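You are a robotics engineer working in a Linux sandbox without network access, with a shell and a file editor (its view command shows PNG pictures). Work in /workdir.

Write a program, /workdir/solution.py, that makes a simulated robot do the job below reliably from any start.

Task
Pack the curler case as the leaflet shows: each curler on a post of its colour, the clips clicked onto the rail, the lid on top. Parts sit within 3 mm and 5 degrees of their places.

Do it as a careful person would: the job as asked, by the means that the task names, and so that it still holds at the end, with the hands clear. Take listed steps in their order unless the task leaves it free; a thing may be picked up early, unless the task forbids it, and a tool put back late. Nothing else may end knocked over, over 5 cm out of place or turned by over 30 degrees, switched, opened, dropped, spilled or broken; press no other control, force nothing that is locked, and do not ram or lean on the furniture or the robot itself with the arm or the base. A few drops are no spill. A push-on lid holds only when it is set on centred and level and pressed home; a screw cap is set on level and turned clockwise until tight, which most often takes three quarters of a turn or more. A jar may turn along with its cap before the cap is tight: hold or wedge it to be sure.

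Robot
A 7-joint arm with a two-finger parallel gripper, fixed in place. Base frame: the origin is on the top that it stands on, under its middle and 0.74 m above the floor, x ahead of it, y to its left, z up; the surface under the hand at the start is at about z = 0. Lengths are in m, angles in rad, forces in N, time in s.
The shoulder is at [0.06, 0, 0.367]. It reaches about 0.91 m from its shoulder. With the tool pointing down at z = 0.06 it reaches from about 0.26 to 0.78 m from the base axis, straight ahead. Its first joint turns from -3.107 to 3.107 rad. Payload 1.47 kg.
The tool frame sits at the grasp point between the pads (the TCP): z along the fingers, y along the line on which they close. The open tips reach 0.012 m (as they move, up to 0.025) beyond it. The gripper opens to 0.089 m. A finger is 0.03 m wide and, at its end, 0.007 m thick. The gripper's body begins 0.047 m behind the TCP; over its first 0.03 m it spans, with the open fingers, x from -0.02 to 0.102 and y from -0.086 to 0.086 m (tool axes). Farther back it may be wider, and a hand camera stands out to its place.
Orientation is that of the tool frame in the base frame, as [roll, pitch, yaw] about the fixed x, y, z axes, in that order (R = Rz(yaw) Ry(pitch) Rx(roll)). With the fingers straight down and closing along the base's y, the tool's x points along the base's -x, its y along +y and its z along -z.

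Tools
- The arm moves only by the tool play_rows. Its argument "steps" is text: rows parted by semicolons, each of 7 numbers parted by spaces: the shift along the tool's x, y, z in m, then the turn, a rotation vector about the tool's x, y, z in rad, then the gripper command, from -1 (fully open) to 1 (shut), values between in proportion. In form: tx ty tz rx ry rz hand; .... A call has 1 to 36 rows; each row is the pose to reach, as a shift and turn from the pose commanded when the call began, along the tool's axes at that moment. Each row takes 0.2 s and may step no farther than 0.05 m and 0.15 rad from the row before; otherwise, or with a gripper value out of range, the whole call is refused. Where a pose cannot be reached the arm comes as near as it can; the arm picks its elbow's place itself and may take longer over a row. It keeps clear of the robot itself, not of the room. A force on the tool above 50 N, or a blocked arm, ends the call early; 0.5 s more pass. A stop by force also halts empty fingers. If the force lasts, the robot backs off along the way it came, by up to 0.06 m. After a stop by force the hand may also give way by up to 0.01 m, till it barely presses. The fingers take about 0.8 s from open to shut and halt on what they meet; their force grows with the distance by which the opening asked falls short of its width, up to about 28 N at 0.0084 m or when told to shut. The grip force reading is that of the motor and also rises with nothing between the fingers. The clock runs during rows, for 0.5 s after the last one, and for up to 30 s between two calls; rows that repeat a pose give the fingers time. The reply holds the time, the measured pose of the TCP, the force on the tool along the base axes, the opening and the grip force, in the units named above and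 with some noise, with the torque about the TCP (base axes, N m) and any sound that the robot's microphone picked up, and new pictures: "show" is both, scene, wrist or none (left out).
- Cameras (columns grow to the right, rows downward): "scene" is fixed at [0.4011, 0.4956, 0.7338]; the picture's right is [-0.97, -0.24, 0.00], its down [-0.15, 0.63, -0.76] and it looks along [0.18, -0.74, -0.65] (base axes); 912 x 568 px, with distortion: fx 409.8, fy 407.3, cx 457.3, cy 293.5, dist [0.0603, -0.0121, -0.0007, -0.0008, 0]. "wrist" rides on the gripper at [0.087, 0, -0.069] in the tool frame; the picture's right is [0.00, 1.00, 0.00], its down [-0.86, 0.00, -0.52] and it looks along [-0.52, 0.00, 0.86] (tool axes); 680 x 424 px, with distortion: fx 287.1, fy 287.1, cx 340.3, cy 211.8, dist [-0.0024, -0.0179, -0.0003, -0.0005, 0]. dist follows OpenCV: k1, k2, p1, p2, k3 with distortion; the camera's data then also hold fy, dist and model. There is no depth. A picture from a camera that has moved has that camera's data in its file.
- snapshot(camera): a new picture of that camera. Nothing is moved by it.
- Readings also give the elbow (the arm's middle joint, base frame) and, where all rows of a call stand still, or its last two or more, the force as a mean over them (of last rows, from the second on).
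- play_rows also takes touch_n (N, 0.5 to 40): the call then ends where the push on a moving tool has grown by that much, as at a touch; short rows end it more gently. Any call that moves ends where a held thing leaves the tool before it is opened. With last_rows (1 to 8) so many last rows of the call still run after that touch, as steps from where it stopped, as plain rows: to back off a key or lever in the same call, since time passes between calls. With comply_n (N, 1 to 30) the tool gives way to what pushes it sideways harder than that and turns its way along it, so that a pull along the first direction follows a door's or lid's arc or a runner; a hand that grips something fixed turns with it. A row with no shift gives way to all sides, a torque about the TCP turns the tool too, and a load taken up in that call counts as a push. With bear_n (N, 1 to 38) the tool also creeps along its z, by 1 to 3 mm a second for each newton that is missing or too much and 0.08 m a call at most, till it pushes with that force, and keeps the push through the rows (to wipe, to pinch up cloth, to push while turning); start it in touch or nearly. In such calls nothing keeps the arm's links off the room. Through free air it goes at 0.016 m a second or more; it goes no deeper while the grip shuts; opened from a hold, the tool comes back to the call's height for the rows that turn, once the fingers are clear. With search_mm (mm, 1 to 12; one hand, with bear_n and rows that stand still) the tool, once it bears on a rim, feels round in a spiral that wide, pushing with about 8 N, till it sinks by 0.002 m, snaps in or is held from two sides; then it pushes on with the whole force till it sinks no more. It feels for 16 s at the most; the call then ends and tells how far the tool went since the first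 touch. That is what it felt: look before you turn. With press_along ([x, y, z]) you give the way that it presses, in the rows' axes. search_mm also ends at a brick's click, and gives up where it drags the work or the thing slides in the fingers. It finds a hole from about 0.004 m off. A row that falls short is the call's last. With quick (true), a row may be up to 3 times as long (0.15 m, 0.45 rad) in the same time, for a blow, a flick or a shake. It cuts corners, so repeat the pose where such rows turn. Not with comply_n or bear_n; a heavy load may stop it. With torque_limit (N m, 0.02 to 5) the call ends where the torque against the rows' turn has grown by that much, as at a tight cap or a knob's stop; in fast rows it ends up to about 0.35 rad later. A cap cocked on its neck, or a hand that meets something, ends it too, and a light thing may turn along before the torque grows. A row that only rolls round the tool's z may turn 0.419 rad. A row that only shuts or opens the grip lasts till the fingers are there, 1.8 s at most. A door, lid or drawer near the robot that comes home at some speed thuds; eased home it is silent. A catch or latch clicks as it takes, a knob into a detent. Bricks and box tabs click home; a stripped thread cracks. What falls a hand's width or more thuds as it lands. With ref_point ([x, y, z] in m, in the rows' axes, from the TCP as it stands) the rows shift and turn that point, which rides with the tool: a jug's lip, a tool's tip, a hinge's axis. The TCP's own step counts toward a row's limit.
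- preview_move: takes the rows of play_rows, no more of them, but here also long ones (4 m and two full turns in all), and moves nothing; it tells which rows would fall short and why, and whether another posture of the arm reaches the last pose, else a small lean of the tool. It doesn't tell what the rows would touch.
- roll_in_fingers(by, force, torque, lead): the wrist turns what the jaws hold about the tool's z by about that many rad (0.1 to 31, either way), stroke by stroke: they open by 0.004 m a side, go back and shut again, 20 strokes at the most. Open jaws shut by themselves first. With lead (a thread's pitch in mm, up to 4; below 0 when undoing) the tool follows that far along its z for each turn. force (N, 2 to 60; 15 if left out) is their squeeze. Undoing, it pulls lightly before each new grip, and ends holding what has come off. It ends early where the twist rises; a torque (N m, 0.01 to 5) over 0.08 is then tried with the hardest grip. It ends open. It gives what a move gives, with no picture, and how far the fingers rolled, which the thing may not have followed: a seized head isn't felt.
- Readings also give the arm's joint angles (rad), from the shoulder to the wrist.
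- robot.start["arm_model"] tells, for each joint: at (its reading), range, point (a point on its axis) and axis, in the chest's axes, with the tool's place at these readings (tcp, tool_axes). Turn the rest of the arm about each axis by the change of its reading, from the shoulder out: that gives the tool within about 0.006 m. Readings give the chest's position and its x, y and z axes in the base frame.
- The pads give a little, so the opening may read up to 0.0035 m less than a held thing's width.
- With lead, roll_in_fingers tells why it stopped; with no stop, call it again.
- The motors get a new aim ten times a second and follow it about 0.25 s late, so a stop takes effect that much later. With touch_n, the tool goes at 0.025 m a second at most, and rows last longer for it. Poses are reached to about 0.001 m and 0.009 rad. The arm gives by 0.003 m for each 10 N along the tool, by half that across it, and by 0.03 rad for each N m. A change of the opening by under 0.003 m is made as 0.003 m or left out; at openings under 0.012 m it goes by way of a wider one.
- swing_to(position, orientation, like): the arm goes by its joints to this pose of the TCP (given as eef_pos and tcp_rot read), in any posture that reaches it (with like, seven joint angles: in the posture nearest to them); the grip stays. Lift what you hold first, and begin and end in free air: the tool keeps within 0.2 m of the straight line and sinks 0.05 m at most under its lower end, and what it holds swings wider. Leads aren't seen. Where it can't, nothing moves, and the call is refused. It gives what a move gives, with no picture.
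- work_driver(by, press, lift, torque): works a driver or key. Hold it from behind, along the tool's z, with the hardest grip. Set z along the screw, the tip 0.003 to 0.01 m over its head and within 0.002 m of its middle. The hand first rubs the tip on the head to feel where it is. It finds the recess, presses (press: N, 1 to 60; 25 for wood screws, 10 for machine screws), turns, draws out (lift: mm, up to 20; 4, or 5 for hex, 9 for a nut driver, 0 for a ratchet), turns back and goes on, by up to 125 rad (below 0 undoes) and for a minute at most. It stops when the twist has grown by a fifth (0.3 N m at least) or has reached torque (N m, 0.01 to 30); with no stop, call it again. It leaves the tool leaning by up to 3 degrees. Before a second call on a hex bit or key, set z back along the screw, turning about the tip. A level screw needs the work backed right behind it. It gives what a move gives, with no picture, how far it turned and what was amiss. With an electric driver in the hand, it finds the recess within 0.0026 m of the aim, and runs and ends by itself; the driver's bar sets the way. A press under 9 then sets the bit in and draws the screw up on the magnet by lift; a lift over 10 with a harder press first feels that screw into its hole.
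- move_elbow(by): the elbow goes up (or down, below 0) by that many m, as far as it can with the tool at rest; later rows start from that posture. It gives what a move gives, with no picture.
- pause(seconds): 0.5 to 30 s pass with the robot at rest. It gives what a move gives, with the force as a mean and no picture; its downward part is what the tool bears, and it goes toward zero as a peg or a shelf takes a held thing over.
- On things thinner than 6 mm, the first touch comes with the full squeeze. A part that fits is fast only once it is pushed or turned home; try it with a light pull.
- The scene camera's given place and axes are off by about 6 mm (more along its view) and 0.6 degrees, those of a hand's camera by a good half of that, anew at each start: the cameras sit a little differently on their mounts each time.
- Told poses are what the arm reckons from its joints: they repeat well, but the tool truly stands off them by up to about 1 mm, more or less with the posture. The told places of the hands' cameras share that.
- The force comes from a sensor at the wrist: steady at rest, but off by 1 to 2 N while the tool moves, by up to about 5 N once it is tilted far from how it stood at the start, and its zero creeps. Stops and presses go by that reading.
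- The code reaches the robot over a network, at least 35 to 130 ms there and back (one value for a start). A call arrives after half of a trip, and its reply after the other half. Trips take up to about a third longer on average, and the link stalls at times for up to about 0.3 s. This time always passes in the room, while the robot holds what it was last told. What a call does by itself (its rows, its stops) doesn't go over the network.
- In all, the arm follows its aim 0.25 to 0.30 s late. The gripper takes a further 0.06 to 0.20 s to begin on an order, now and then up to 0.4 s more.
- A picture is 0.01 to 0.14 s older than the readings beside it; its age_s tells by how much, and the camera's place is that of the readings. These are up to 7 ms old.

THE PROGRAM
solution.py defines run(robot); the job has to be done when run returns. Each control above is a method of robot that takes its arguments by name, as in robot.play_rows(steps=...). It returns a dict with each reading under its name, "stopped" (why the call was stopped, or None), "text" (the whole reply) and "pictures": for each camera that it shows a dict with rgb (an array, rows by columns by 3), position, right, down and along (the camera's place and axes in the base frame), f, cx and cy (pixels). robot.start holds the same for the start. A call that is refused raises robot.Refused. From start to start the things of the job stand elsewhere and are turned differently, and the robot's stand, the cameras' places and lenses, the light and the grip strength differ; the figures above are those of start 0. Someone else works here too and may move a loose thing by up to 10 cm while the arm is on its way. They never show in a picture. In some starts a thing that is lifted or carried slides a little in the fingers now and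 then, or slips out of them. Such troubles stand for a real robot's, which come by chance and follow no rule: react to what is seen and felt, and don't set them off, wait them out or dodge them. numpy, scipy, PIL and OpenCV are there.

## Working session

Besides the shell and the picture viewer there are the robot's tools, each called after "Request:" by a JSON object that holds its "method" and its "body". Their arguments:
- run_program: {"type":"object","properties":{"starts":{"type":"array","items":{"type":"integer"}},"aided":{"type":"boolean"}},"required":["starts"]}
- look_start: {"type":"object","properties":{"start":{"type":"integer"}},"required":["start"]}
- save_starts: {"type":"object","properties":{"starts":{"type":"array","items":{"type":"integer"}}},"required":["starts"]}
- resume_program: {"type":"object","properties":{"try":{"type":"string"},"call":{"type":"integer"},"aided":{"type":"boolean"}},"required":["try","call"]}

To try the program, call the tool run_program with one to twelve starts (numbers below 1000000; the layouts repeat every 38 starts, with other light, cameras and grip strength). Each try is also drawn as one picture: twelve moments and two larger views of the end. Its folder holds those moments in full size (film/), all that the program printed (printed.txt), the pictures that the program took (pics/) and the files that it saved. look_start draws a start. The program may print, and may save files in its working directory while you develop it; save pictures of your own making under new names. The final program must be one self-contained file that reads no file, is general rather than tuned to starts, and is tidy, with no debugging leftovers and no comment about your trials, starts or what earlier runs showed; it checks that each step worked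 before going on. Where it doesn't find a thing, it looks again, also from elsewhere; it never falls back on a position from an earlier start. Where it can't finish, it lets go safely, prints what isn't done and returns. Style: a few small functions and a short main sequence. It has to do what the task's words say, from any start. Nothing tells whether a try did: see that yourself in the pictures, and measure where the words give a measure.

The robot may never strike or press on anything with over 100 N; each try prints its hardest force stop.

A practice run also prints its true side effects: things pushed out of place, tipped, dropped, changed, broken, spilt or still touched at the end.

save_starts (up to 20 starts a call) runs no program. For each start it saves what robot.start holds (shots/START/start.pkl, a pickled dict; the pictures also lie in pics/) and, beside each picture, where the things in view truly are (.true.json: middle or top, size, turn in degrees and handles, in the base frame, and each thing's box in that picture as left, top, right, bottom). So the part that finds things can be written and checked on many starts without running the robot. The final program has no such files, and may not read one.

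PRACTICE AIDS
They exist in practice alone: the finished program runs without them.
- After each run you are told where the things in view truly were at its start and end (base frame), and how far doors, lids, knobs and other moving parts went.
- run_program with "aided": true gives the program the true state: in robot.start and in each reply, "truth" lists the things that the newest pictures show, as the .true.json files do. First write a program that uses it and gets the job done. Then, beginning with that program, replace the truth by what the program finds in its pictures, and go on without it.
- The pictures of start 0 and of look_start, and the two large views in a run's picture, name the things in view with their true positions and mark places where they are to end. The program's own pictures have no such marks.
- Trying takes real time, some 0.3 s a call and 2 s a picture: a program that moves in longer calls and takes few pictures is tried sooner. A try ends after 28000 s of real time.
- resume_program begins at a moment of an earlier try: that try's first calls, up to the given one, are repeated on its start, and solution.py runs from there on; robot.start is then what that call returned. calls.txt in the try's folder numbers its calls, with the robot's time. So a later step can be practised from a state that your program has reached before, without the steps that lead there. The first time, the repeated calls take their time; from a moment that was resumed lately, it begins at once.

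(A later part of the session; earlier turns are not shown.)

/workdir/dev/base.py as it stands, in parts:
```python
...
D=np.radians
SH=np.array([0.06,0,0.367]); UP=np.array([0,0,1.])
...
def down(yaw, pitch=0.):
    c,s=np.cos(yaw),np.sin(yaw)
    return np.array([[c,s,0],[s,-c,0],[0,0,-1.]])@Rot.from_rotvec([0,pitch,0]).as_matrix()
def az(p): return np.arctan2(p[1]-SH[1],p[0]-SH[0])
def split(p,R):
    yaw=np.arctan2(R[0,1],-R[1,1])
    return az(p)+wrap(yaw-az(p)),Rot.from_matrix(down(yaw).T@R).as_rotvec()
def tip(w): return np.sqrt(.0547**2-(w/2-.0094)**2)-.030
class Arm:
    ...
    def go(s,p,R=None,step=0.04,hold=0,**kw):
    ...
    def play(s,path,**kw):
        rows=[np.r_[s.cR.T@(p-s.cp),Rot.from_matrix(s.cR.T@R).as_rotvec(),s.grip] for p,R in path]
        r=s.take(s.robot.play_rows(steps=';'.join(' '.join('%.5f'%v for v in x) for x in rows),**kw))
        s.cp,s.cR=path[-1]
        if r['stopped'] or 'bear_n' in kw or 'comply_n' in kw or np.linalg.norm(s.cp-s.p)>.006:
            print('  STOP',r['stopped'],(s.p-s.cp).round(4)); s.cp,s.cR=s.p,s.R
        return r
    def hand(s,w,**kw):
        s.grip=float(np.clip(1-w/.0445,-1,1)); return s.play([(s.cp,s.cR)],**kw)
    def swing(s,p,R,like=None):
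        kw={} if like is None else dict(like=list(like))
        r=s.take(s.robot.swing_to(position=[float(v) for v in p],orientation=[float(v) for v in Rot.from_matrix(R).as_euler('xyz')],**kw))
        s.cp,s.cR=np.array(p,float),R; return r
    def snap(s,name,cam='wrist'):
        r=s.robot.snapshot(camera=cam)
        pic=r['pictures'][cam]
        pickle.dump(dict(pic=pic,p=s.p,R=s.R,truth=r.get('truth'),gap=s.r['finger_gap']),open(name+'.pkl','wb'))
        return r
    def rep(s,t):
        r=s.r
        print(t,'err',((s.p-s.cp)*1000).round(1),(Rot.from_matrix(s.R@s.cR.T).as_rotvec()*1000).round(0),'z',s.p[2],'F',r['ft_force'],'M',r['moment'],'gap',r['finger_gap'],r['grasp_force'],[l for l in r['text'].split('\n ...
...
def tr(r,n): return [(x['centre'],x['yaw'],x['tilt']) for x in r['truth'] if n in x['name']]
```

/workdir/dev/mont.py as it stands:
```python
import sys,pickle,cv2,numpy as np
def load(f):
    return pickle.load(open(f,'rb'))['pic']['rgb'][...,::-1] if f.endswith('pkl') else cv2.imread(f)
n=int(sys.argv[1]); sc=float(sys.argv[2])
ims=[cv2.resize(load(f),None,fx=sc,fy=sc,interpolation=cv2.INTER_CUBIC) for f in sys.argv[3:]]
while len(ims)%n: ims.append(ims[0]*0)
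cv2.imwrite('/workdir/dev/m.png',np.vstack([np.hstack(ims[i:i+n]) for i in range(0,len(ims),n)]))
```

```bash
cd /workdir/runs/005_start1; sed -e 's/err \[[^]]*\] \[[^]]*\]//; s/M \[[^]]*\]//; s/stopped in row.*got/ST/' printed.txt | cut -c1-170 | head -76; python3 ../../dev/mont.py 3 0.75 g0.pkl o0.pkl e0.pkl g3.pkl o3.pkl e3.pkl lg.pkl lo.pkl le.pkl
```

```text
   fine [-0.5 -0.3 -0.1] [-0.  3.  2.]
   fine [-0.2 -0.2  0.2] [-1. -1. -4.]
   fine [ 0.6  0.5 -0. ] [-1. -1. -4.]
at  z 0.0637 F [-0.1, -0.4, -0.1]  gap 0.0348 0.1 []
[-0.216, 0.894, -0.112, 1.51, 0.127, 0.747, -1.161]
grip  z 0.0636 F [-0.1, -0.4, 0.0]  gap 0.0215 28.0 ['mean force: [-0.08, -0.36, -0.07]']
[([0.778, -0.311, 0.031], 135.0, 0), ([0.737, -0.27, 0.031], 135.0, 0), ([0.696, -0.229, 0.031], 135.0, 0), ([0.655, -0.188, 0.031], 135.0, 1)]
up  z 0.1837 F [0.1, -0.5, -0.2]  gap 0.0215 28.0 []
   fine [-0.9  0.1 -0.3] [-1. -1. -4.]
   fine [ 0.3 -0.2  0.6] [-1. -1. -4.]
   fine [ 0.6  0.8 -0.4] [-1. -1.  5.]
[([0.778, -0.311, 0.031], 135.0, 0), ([0.737, -0.27, 0.031], 135.0, 0), ([0.696, -0.229, 0.031], 135.0, 0), ([0.385, -0.151, 0.1], 135.0, 1)] [ 0.3849 -0.1509  0.051 ] [ 
  STOP ST [ 0.0001 -0.0007  0.0092]
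touch  z 0.1077 F [-1.1, -1.0, 0.9]  gap 0.0215 28.1 ["ST"]
push  z 0.1076 F [-3.1, -1.7, 5.3]  gap 0.0215 28.0 ['mean force: [-3.1, -1.69, 5.32]']
push  z 0.1074 F [-5.4, -0.7, 11.2]  gap 0.0215 27.7 ['mean force: [-4.94, -0.02, 10.98]']
push  z 0.1074 F [-7.3, 0.1, 16.6]  gap 0.0215 28.0 ['mean force: [-7.26, 0.12, 16.52]']
  STOP None [-0.0005 -0.0005  0.0067]
push  z 0.1064 F [-10.4, 0.6, 20.4]  gap 0.0215 28.2 ['mean force: [-10.3, 0.62, 20.52]', 'heard: snap']
push  z 0.1063 F [-12.3, 2.2, 26.1]  gap 0.0215 27.4 ['mean force: [-12.37, 2.24, 26.1]']
open  z 0.1058 F [-2.4, 2.4, 0.7]  gap 0.0275 0.0 ['mean force: [-1.56, 1.4, 0.35]']
  STOP None [ 0.0012  0.0008 -0.0065]
[([0.778, -0.311, 0.031], 135.0, 0), ([0.737, -0.27, 0.031], 135.0, 0), ([0.696, -0.229, 0.031], 135.0, 0), ([0.384, -0.152, 0.074], 135.0, 0)]
   fine [ 0.7 -0.3  1.4] [-2.  0. -0.]
   fine [-0.7  0.  -0.3] [-2.  0. -0.]
   fine [ 0.2 -0.6 -0.1] [-2.  0. -0.]
at  z 0.0637 F [-0.2, -0.1, -0.1]  gap 0.0285 0.0 []
[-0.171, 1.098, -0.286, 1.154, 0.323, 0.934, 0.284]
grip  z 0.0639 F [-0.1, -0.4, 0.1]  gap 0.018 28.0 ['mean force: [-0.19, -0.24, 0.03]']
[([0.778, -0.311, 0.031], 135.0, 0), ([0.737, -0.27, 0.031], 135.0, 0), ([0.696, -0.229, 0.031], 135.0, 0), ([0.384, -0.152, 0.074], 135.0, 0)]
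up  z 0.1838 F [-0.1, -0.4, 0.0]  gap 0.018 27.7 []
   fine [-0.1  0.2  1. ] [-7.  0. -0.]
   fine [ 0.  -1.  -0.7] [ 1. -4. -0.]
   fine [0.4 0.2 0.7] [ 4.  3. -0.]
[([0.778, -0.311, 0.031], 135.0, 0), ([0.737, -0.27, 0.031], 135.0, 0), ([0.409, -0.128, 0.1], 135.0, 0), ([0.384, -0.152, 0.074], 135.0, 0)] [ 0.4082 -0.1276  0.051 ] [ 
  STOP ST [-0.0003 -0.0001  0.0084]
touch  z 0.1081 F [-0.3, -0.2, 0.0]  gap 0.018 28.1 ["ST"]
push  z 0.108 F [-2.5, -0.7, 5.4]  gap 0.018 28.8 ['mean force: [-2.49, -0.73, 5.54]']
push  z 0.1081 F [-4.6, 0.8, 11.6]  gap 0.018 27.9 ['mean force: [-4.66, 0.88, 11.62]']
push  z 0.108 F [-5.5, 1.2, 16.5]  gap 0.018 28.5 ['mean force: [-5.52, 1.31, 16.53]']
  STOP None [ 0.0006 -0.0002  0.0079]
push  z 0.108 F [-7.6, 2.1, 22.2]  gap 0.018 27.5 ['mean force: [-7.52, 2.03, 22.24]']
push  z 0.1078 F [-9.4, 2.7, 27.8]  gap 0.018 27.8 ['mean force: [-9.43, 2.7, 27.9]']
open  z 0.1071 F [-0.1, 0.0, -0.3]  gap 0.0245 0.1 ['mean force: [-0.43, 0.07, 0.7]']
  STOP None [-0.0012  0.0002 -0.0077]
[([0.778, -0.311, 0.031], 135.0, 0), ([0.737, -0.27, 0.031], 135.0, 0), ([0.409, -0.128, 0.075], 135.0, 0), ([0.384, -0.152, 0.074], 135.0, 0)]
   fine [-0.1  0.   0.6] [-4.  2.  3.]
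   fine [0.1 0.  0.9] [ 4. -1.  2.]
   fine [-0.2  0.  -0.5] [ 4. -1.  2.]
at  z 0.0654 F [0.1, -0.1, -0.4]  gap 0.0305 0.1 []
[-0.185, 1.18, -0.309, 1.047, 0.293, 0.794, 0.304]
grip  z 0.0653 F [0.1, -0.1, -0.4]  gap 0.018 27.9 ['mean force: [0.09, -0.14, -0.43]']
[([0.778, -0.311, 0.031], 135.0, 0), ([0.737, -0.27, 0.031], 135.0, 0), ([0.409, -0.128, 0.075], 135.0, 0), ([0.384, -0.152, 0.074], 135.0, 0)]
up  z 0.1838 F [-0.1, -0.3, -0.4]  gap 0.018 27.7 []
   fine [-0.9 -0.2  0.5] [-5.  0.  1.]
   fine [-0.3 -0.5 -0.7] [ 4. -1.  0.]
   fine [0.2 0.3 0.4] [ 4. -1.  2.]
[([0.778, -0.311, 0.031], 135.0, 0), ([0.431, -0.105, 0.099], 135.0, 0), ([0.409, -0.128, 0.075], 135.0, 0), ([0.384, -0.152, 0.074], 135.0, 0)] [ 0.4316 -0.1042  0.051 ]
  STOP ST [0.0013 0.0007 0.0094]
touch  z 0.1093 F [0.3, -0.4, 0.8]  gap 0.018 27.9 ["ST"]
push  z 0.1096 F [-0.9, -0.1, 5.3]  gap 0.018 27.8 ['mean force: [-0.97, -0.1, 5.37]']
push  z 0.1095 F [-2.4, 0.4, 10.5]  gap 0.018 28.4 ['mean force: [-2.02, 1.21, 10.34]']
  STOP None [ 0.0009 -0.0003  0.0061]
push  z 0.1094 F [-5.2, 0.6, 17.0]  gap 0.018 27.8 ['mean force: [-5.21, 0.61, 16.97]']
push  z 0.1094 F [-7.7, 1.2, 22.9]  gap 0.018 27.8 ['mean force: [-7.71, 1.23, 23.01]']
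push  z 0.1093 F [-10.0, 1.7, 28.9]  gap 0.018 27.4 ['mean force: [-10.01, 1.7, 28.79]']
open  z 0.1094 F [0.0, -0.2, -0.4]  gap 0.0245 0.0 ['mean force: [0.04, -0.22, -0.2]']
[([0.778, -0.311, 0.031], 135.0, 0), ([0.433, -0.104, 0.075], 135.0, 0), ([0.409, -0.128, 0.075], 135.0, 0), ([0.384, -0.152, 0.074], 135.0, 0)]
  STOP None [-0.0009  0.0008 -0.0059]
   fine [ 0.3  0.3 -0.7] [ 1. -0. -3.]
   fine [ 0.  -0.4  0.1] [ 1. -1. -3.]
   fine [-0.3 -0.1  0.3] [ 1. -1.  7.]
at  z 0.0646 F [0.3, -0.4, -0.5]  gap 0.0305 0.1 []
[-0.168, 1.246, -0.346, 1.059, 0.197, 0.466, 0.407]
grip  z 0.0647 F [0.5, -0.5, -0.5]  gap 0.018 28.0 ['mean force: [0.34, -0.5, -0.58]']
[([0.778, -0.311, 0.031], 135.0, 0), ([0.433, -0.104, 0.075], 135.0, 0), ([0.409, -0.128, 0.075], 135.0, 0), ([0.384, -0.152, 0.074], 135.0, 0)]
```

View /workdir/dev/m.png

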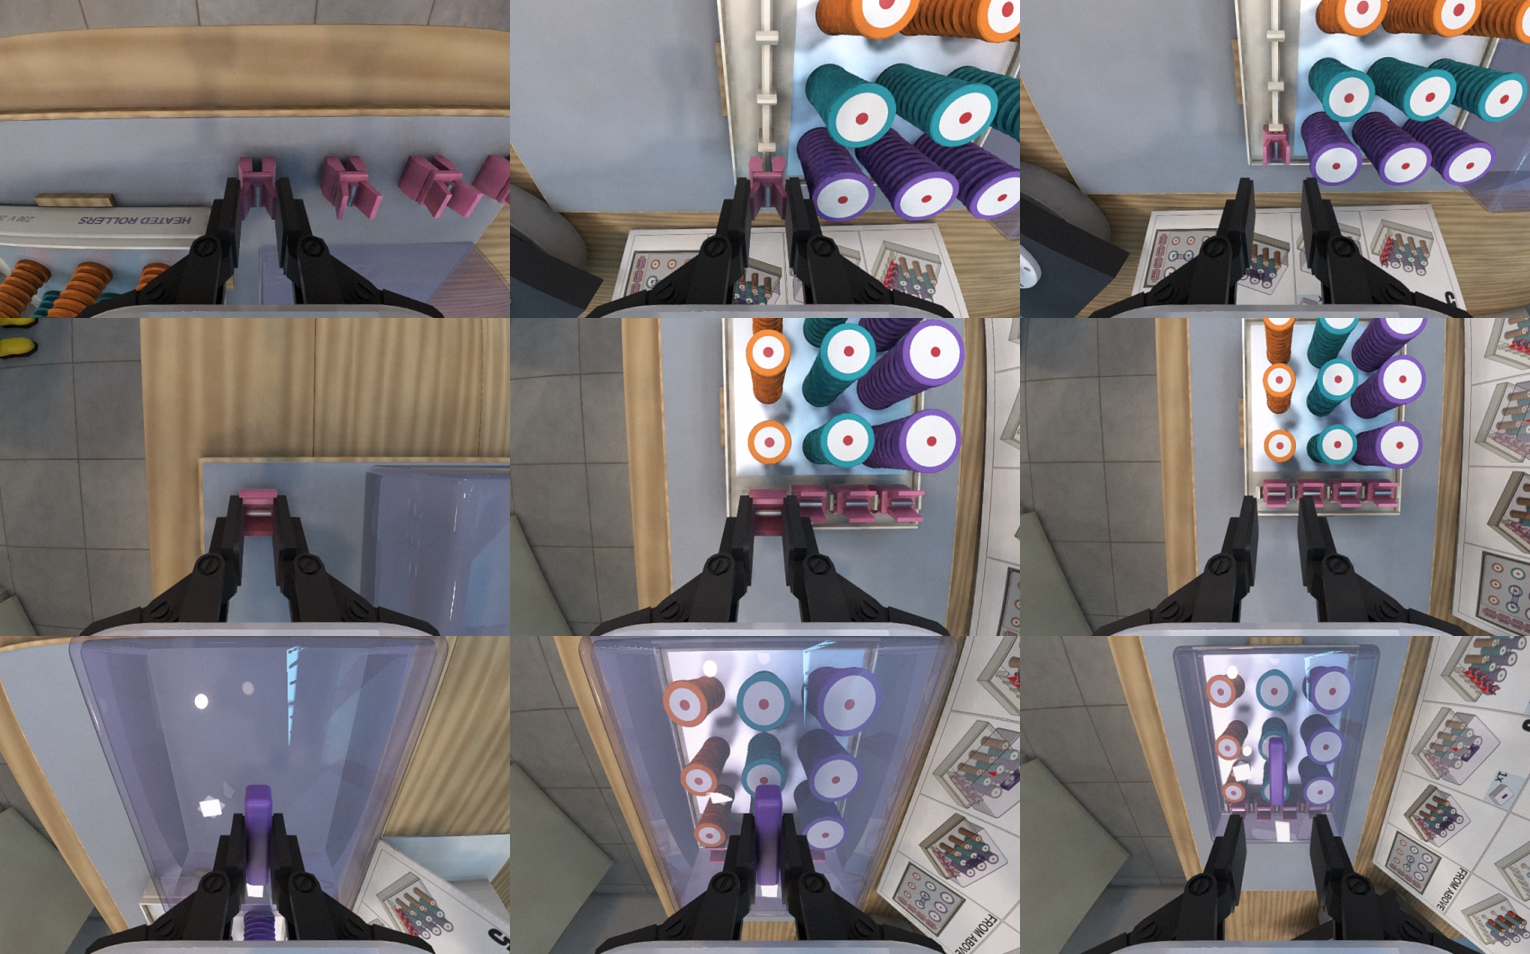

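```bash
cd /workdir/runs/005_start1; sed -e 's/err \[[^]]*\] \[[^]]*\]//; s/M \[[^]]*\]//; s/stopped in row.*got/ST/' printed.txt | cut -c1-150 | sed -n 80,93p; grep -n snapshot calls.txt | tr '\n' ';'; grep -c . calls.txt; sed -n '143,160p' calls.txt | cut -c1-100
```

```text
   fine [-0.3 -0.3  0.2] [ 4. -9. -4.]
[([0.455, -0.082, 0.099], 135.0, 0), ([0.433, -0.104, 0.075], 135.0, 0), ([0.409, -0.128, 0.075], 135.0, 0), ([0.384, -0.152, 0.074], 135.0, 0)] [ 0.4
  STOP ST [0.0002 0.0001 0.0257]
touch  z 0.1256 F [1.8, 0.9, -0.5]  gap 0.018 28.0 ["ST"]
push  z 0.1242 F [2.7, 1.8, 0.3]  gap 0.018 27.9 ['mean force: [2.71, 1.81, 0.29]']
push  z 0.1226 F [2.2, 1.7, 0.0]  gap 0.018 27.6 ['mean force: [2.21, 1.8, 0.09]']
push  z 0.12 F [2.8, 1.7, 0.5]  gap 0.018 27.7 ['mean force: [2.66, 1.68, 0.43]']
push  z 0.1178 F [3.0, 1.7, -1.5]  gap 0.018 27.7 ['mean force: [2.28, 1.8, 0.32]']
push  z 0.1162 F [2.1, 1.8, 0.4]  gap 0.018 28.6 ['mean force: [2.08, 1.79, 0.37]']
push  z 0.114 F [2.1, 2.0, 0.5]  gap 0.018 28.2 ['mean force: [2.44, 1.96, 0.45]']
push  z 0.1122 F [1.9, 1.5, 0.4]  gap 0.018 27.6 ['mean force: [1.94, 1.62, 0.38]']
push  z 0.1101 F [3.5, 1.5, -0.5]  gap 0.018 28.0 ['mean force: [3.0, 1.66, -0.37]']
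open  z 0.1101 F [2.1, 1.2, 1.1]  gap 0.024 0.0 ['mean force: [2.27, 1.5, 0.44]']
[([0.456, -0.08, 0.075], 135.0, 0), ([0.432, -0.104, 0.075], 134.0, 0), ([0.409, -0.128, 0.075], 135.0, 0), ([0.384, -0.152, 0.074], 135.0, 0)]
6:6 10.4 s snapshot;10:10 15.7 s snapshot;18:18 28.1 s snapshot;22:22 32.8 s snapshot;30:30 44.6 s snapshot;34:34 49.4 s snapshot;42:42 61.9 s snapshot;46:46 66.4 s snapshot;54:54 79.0 s snapshot;58:58 84.5 s snapshot;66:66 94.3 s snapshot;70:70 98.9 s snapshot;78:78 110.3 s snapshot;82:82 115.0 s snapshot;90:90 126.8 s snapshot;94:94 131.5 s snapshot;102:102 142.0 s snapshot;106:106 146.7 s snapshot;110:110 152.1 s snapshot;111:111 152.2 s snapshot;120:120 162.3 s snapshot;127:127 171.7 s snapshot;136:136 182.7 s snapshot;145:145 194.0 s snapshot;152:152 201.9 s snapshot;161:161 212.7 s snapshot;170:170 223.6 s snapshot;177:177 233.3 s snapshot;186:186 244.5 s snapshot;195:195 256.7 s snapshot;202:202 265.1 s snapshot;214:214 278.4 s snapshot;223:223 289.2 s snapshot;230:230 297.2 s snapshot;232:232 299.2 s snapshot;240:240 308.3 s snapshot;240
143 192.7 s play_rows
144 193.9 s play_rows
145 194.0 s snapshot
146 195.3 s play_rows
147 197.6 s play_rows
148 198.8 s play_rows
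149 199.8 s play_rows
150 200.8 s play_rows
151 201.8 s play_rows
152 201.9 s snapshot
153 204.0 s play_rows
154 205.2 s play_rows
155 206.4 s play_rows
156 207.6 s play_rows
157 208.8 s play_rows
158 210.1 s play_rows
159 211.6 s play_rows
160 212.6 s play_rows
```

```bash
cd /workdir; cat dev/base.py > solution.py; cat >> solution.py <<'EOF'
def run(robot):
    a=Arm(robot); a.grip=1
    for kw in (dict(bear_n=15,comply_n=3),dict(bear_n=25,comply_n=3),dict(bear_n=32,comply_n=3),dict(bear_n=38,comply_n=3)):
        p0=a.p
        r=a.play([(a.cp,a.cR)]*8,**kw); a.rep(str(kw)); print((a.p-p0).round(4),r['time'],tr(a.snap('x'),'clip')[2])
        if 'snap' in r['text']: break
    a.hand(.024); a.rep('open'); a.go(a.cp+.05*UP); a.rep('up')
EOF
```

```text
(no output)
```

Request:
{"method": "resume_program", "body": {"try": "005_start1", "call": 153, "aided": true}}

```text
start 1: the program ran to its end; ended at 213 s after 8 calls; force stops 0; side effects: none; picture: runs/006_start1/film.png
truly, at the start (base frame, m): large purple curler middle [0.339, 0.114, 0.045], turned 135.0 degrees; large purple curler middle [0.384, -0.033, 0.045], turned 135.0 degrees; large purple curler middle [0.285, -0.036, 0.045], turned 135.0 degrees; medium teal curler middle [0.435, 0.018, 0.045], turned 135.0 degrees; medium teal curler middle [0.288, 0.063, 0.045], turned 135.0 degrees; medium teal curler middle [0.333, -0.084, 0.045], turned 135.0 degrees; small orange curler middle [0.387, 0.066, 0.045], turned 135.0 degrees; small orange curler middle [0.336, 0.015, 0.045], turned 135.0 degrees; small orange curler middle [0.237, 0.012, 0.045], turned 135.0 degrees; curler case lid middle [0.614, -0.373, 0.06], turned 135.0 degrees; pink curler clip middle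 [0.778, -0.311, 0.031], turned 135.0 degrees; pink curler clip middle [0.737, -0.27, 0.031], turned 135.0 degrees; pink curler clip middle [0.696, -0.229, 0.031], turned 135.0 degrees; pink curler clip middle [0.655, -0.188, 0.031], turned 135.0 degrees; roller case leaflet middle [0.234, -0.337, 0.133], turned 136.0 degrees; curler case middle [0.474, -0.17, 0.051], turned 135.0 degrees
truly, at the end (base frame, m): large purple curler middle [0.488, -0.252, 0.079], turned 90.0 degrees; large purple curler middle [0.453, -0.217, 0.079], turned 90.0 degrees; large purple curler middle [0.417, -0.181, 0.079], turned 83.0 degrees; medium teal curler middle [0.523, -0.217, 0.079], turned -176.0 degrees; medium teal curler middle [0.489, -0.181, 0.079], turned -170.0 degrees; medium teal curler middle [0.453, -0.146, 0.079], turned -177.0 degrees; small orange curler middle [0.556, -0.184, 0.079], turned -176.0 degrees; small orange curler middle [0.521, -0.149, 0.079], turned -173.0 degrees; small orange curler middle [0.485, -0.113, 0.079], turned 177.0 degrees; curler case lid middle [0.614, -0.373, 0.06], turned 135.0 degrees; pink curler clip middle [0.778, -0.311, 0.031], turned 135.0 degrees; pink curler clip middle [0.737, -0.27, 0.031], turned 135.0 degrees; pink curler clip middle [0.408, -0.128, 0.074], turned 135.0 degrees; pink curler clip middle [0.384, -0.152, 0.074], turned 135.0 degrees; curler case middle [0.474, -0.17, 0.051], turned 135.0 degrees; roller case work board middle [0.474, -0.17, 0.009], turned 135.0 degrees
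  STOP None [ 0.0003  0.     -0.0002]
{'bear_n': 15, 'comply_n': 3} err [0. 0. 0.] [0. 0. 0.] z 0.1081 F [-2.3, 0.2, 14.5] M [0.03, 0.05, 0.0] gap 0.018 27.8 ['mean force: [-3.45, 0.37, 14.36]']
[ 0.0003  0.     -0.0002] 206.2 ([0.409, -0.128, 0.075], 135.0, 0)
  STOP None [-0.0001  0.0001 -0.0001]
{'bear_n': 25, 'comply_n': 3} err [0. 0. 0.] [0. 0. 0.] z 0.108 F [-2.7, 0.1, 25.4] M [0.03, 0.05, 0.0] gap 0.018 27.5 ['mean force: [-3.84, 0.66, 24.09]']
[-0.0001  0.0001 -0.0001] 208.5 ([0.409, -0.128, 0.075], 135.0, 1)
  STOP None [-0.0007  0.     -0.0012]
{'bear_n': 32, 'comply_n': 3} err [0. 0. 0.] [0. 0. 0.] z 0.1068 F [-1.3, -0.6, 29.1] M [0.04, 0.16, 0.02] gap 0.018 28.3 ['mean force: [-3.67, 0.36, 30.67]', 'heard: snap']
[-0.0007  0.     -0.0012] 210.8 ([0.408, -0.128, 0.074], 135.0, 0)
open err [-0.1  0.1  0. ] [-1.  1.  2.] z 0.1068 F [-0.2, -0.1, -0.2] M [0.01, -0.04, 0.0] gap 0.0245 0.1 ['mean force: [-0.31, -0.3, -0.11]']
  STOP None [-0.0069  0.0015 -0.0131]
up err [0. 0. 0.] [0. 0. 0.] z 0.1437 F [0.1, 0.0, -0.2] M [0.0, 0.02, -0.01] gap 0.0245 0.1 []
```

```bash
cd /workdir
python3 - <<'EOF'
s=open('dev/base.py').read()
s=s.replace("""np.linalg.norm(s.cp-s.p)>.006:
            print('  STOP',r['stopped'],(s.p-s.cp).round(4)); s.cp,s.cR=s.p,s.R
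""","""np.linalg.norm(s.cp-s.p)>.003:
            s.cp,s.cR=s.p,s.R
        else: s.cp=(s.cp+s.p)/2; s.cR=Rot.from_rotvec(Rot.from_matrix(s.R@s.cR.T).as_rotvec()/2).as_matrix()@s.cR
""")
s=s.replace("""        pickle.dump(dict(pic""","""        if name: pickle.dump(dict(pic""")
open('dev/base.py','w').write(s)
EOF
cat dev/base.py > solution.py; cat >> solution.py <<'EOF'
def extra(r): return [l for l in r['text'].split('\n') if l.split(':')[0] not in ('time','eef_pos','tcp_rot','ft_force','moment','finger_gap','grasp_force','joint angles','elbow','chest position','chest axes','mean force') and not l.startswith('joints allow')]
def near(r,n,p):
    L=[x for x in r['truth'] if n in x['name']]
    return min(L,key=lambda x:np.linalg.norm(np.array(x['centre'])-p)) if L else None
def inhand(a,n,tag):
    r=a.snap(tag); x=near(r,n,a.p)
    if x: print(tag,'inhand',(a.R.T@(np.array(x['centre'])-a.p)*1000).round(1),x['tilt'],'gap',a.r['finger_gap'],a.r['grasp_force'],extra(a.r))
    return a.r['finger_gap']>.005
def mv(a,*x,**k):
    r=a.go(*x,**k)
    if extra(r): print('   !',r['time'],extra(r))
def run(robot):
    a=Arm(robot); rng=np.random.default_rng(int(robot.start['eef_pos'][0]*1e4))
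    T=robot.start['truth']
    p=a.p; a.swing([0.42,-0.1,0.28],down(-0.3),[-0.3,-0.3,0,2.3,0,1.0,0])
    k=0
    for col,v,dia,yaw2 in (('purple',.048,.037,-45),('teal',-.002,.031,45),('orange',-.048,.025,45)):
        P=[np.array(x['centre']) for x in T if col in x['name']]
        for p,u in zip(P,(-.068,-.018,.032)):
            k+=1
            nr=np.hypot(*(p-SH)[:2])<.22
            pitch=-D(12) if nr else 0
            R=down(az(p) if nr else 0,pitch)
            a.hand(dia+.016); a.go(p+[0,0,.13],R)
            p1=np.array(near(a.snap('l%d'%k),col,p)['centre'])
            if np.linalg.norm(p1-p)>.002: print('MOVED',p,p1); a.go(p1+[0,0,.13],R)
            g=p1+[0,0,.03]
            a.go(g,hold=1); a.hand(0)
            mv(a,g+[0,0,.115],R); 
            if not inhand(a,col,'u%d'%k): continue
            q=O+u*U+v*V+[0,0,.046+.063]
            e=rng.choice([0,.002,.003,.004]); t=rng.uniform(0,6.3); q+=e*np.array([np.cos(t),np.sin(t),0])
            R2=down(D(yaw2),pitch)
            mv(a,q+[0,0,.08],R2); mv(a,q+[0,0,.048],R2,hold=1)
            if not inhand(a,col,'o%d'%k): a.go(q+[0,0,.09]); continue
            t0=a.r['time']
            if k%2: r=a.play([(a.cp,a.cR)]*4,bear_n=9,search_mm=5,press_along=(a.R.T@-UP).tolist())
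            else: r=a.play([(a.cp,a.cR)]*25,bear_n=9,comply_n=2,press_along=(a.R.T@-UP).tolist())
            print('  ins',k%2,e,((a.p-q)*1000).round(1),round(r['time']-t0,1),r['ft_force'],extra(r))
            a.play([(a.cp,a.cR)]*4,bear_n=1,comply_n=1.5)
            a.hand(dia+.007)
            a.go(a.cp+[0,0,.08],R2); 
    P=[np.array(x['centre']) for x in T if 'clip' in x['name']][::-1]
    for k,(p,v) in enumerate(zip(P,(.051,.017,-.017,-.051))):
        a.hand(.03); a.go([.66,-.22,.2],down(D(-45),D(15)))
        p1=near(a.snap('cl%d'%k),'clip',p); yaw=p1['yaw']-180; p1=np.array(p1['centre'])
        if np.linalg.norm(p1-p)>.002: print('MOVED',p,p1)
        p=p1*[1,1,0]+.012*UP; pitch=np.clip((np.hypot(*(p-SH)[:2])-.70)*320,0,30)
        R=down(D(yaw),D(pitch)); w=.018
        off=UP*(.027+.0084*np.sin(D(pitch)))-R[:,2]*tip(w)
        a.go(p+off+.1*UP,R); a.go(p+off+.02*UP,R); a.go(p+off,R,step=.01,hold=1); a.hand(0)
        mv(a,a.cp+.11*UP,R)
        if not inhand(a,'clip','cu%d'%k): continue
        q=O+.076*U+v*V+.0555*UP; R=down(D(-45),D(pitch))
        mv(a,q+off+.07*UP,R); mv(a,q+off+.025*UP,R,hold=1)
        if not inhand(a,'clip','co%d'%k): a.go(a.cp+.07*UP); continue
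        for f,n in ((8,14),(15,3),(20,3),(25,3),(30,3),(34,3),(38,4)):
            r=a.play([(a.cp,a.cR)]*n,bear_n=f,comply_n=2,press_along=(a.R.T@-UP).tolist())
            if 'snap' in r['text']: break
        print('  clip',f,((a.p-q-off)*1000).round(1),r['ft_force'],extra(r))
        a.play([(a.cp,a.cR)]*5,bear_n=1,comply_n=1.5,press_along=(a.R.T@-UP).tolist()); p0=a.p
        a.hand(w+.006); a.go(p0+.07*UP,R); print('  rel',((a.p-p0)*1000).round(1))
    R=down(D(-45)); off=UP*(tip(.012)-.014)
    a.go(a.cp+.06*UP,R); a.hand(.04); a.go([.614,-.373,.2],R); x=near(a.snap('ll'),'lid',a.p); print(x['centre'],x['yaw']); p=np.array([*x['centre'][:2],.107]); R=down(D(x['yaw']-180))
    a.go(p+off+.05*UP,R); a.go(p+off,R,hold=1); a.hand(0)
    mv(a,a.cp+.12*UP,R); q=O+off+UP*(.046+.095); R=down(D(-45))
    if inhand(a,'lid','lu'):
      mv(a,q+.086*UP,R)
      if inhand(a,'lid','lo'):
        a.go(q+.02*UP,R,hold=1)
        r=a.play([(a.cp,a.cR)]*12,bear_n=8,comply_n=2); print('  lid',((a.p-q)*1000).round(1),extra(r))
        a.play([(a.cp,a.cR)]*4,bear_n=1,comply_n=1.5)
    a.hand(.04); a.go(a.cp+.1*UP); a.snap('le')
EOF
```

```text
(no output)
```

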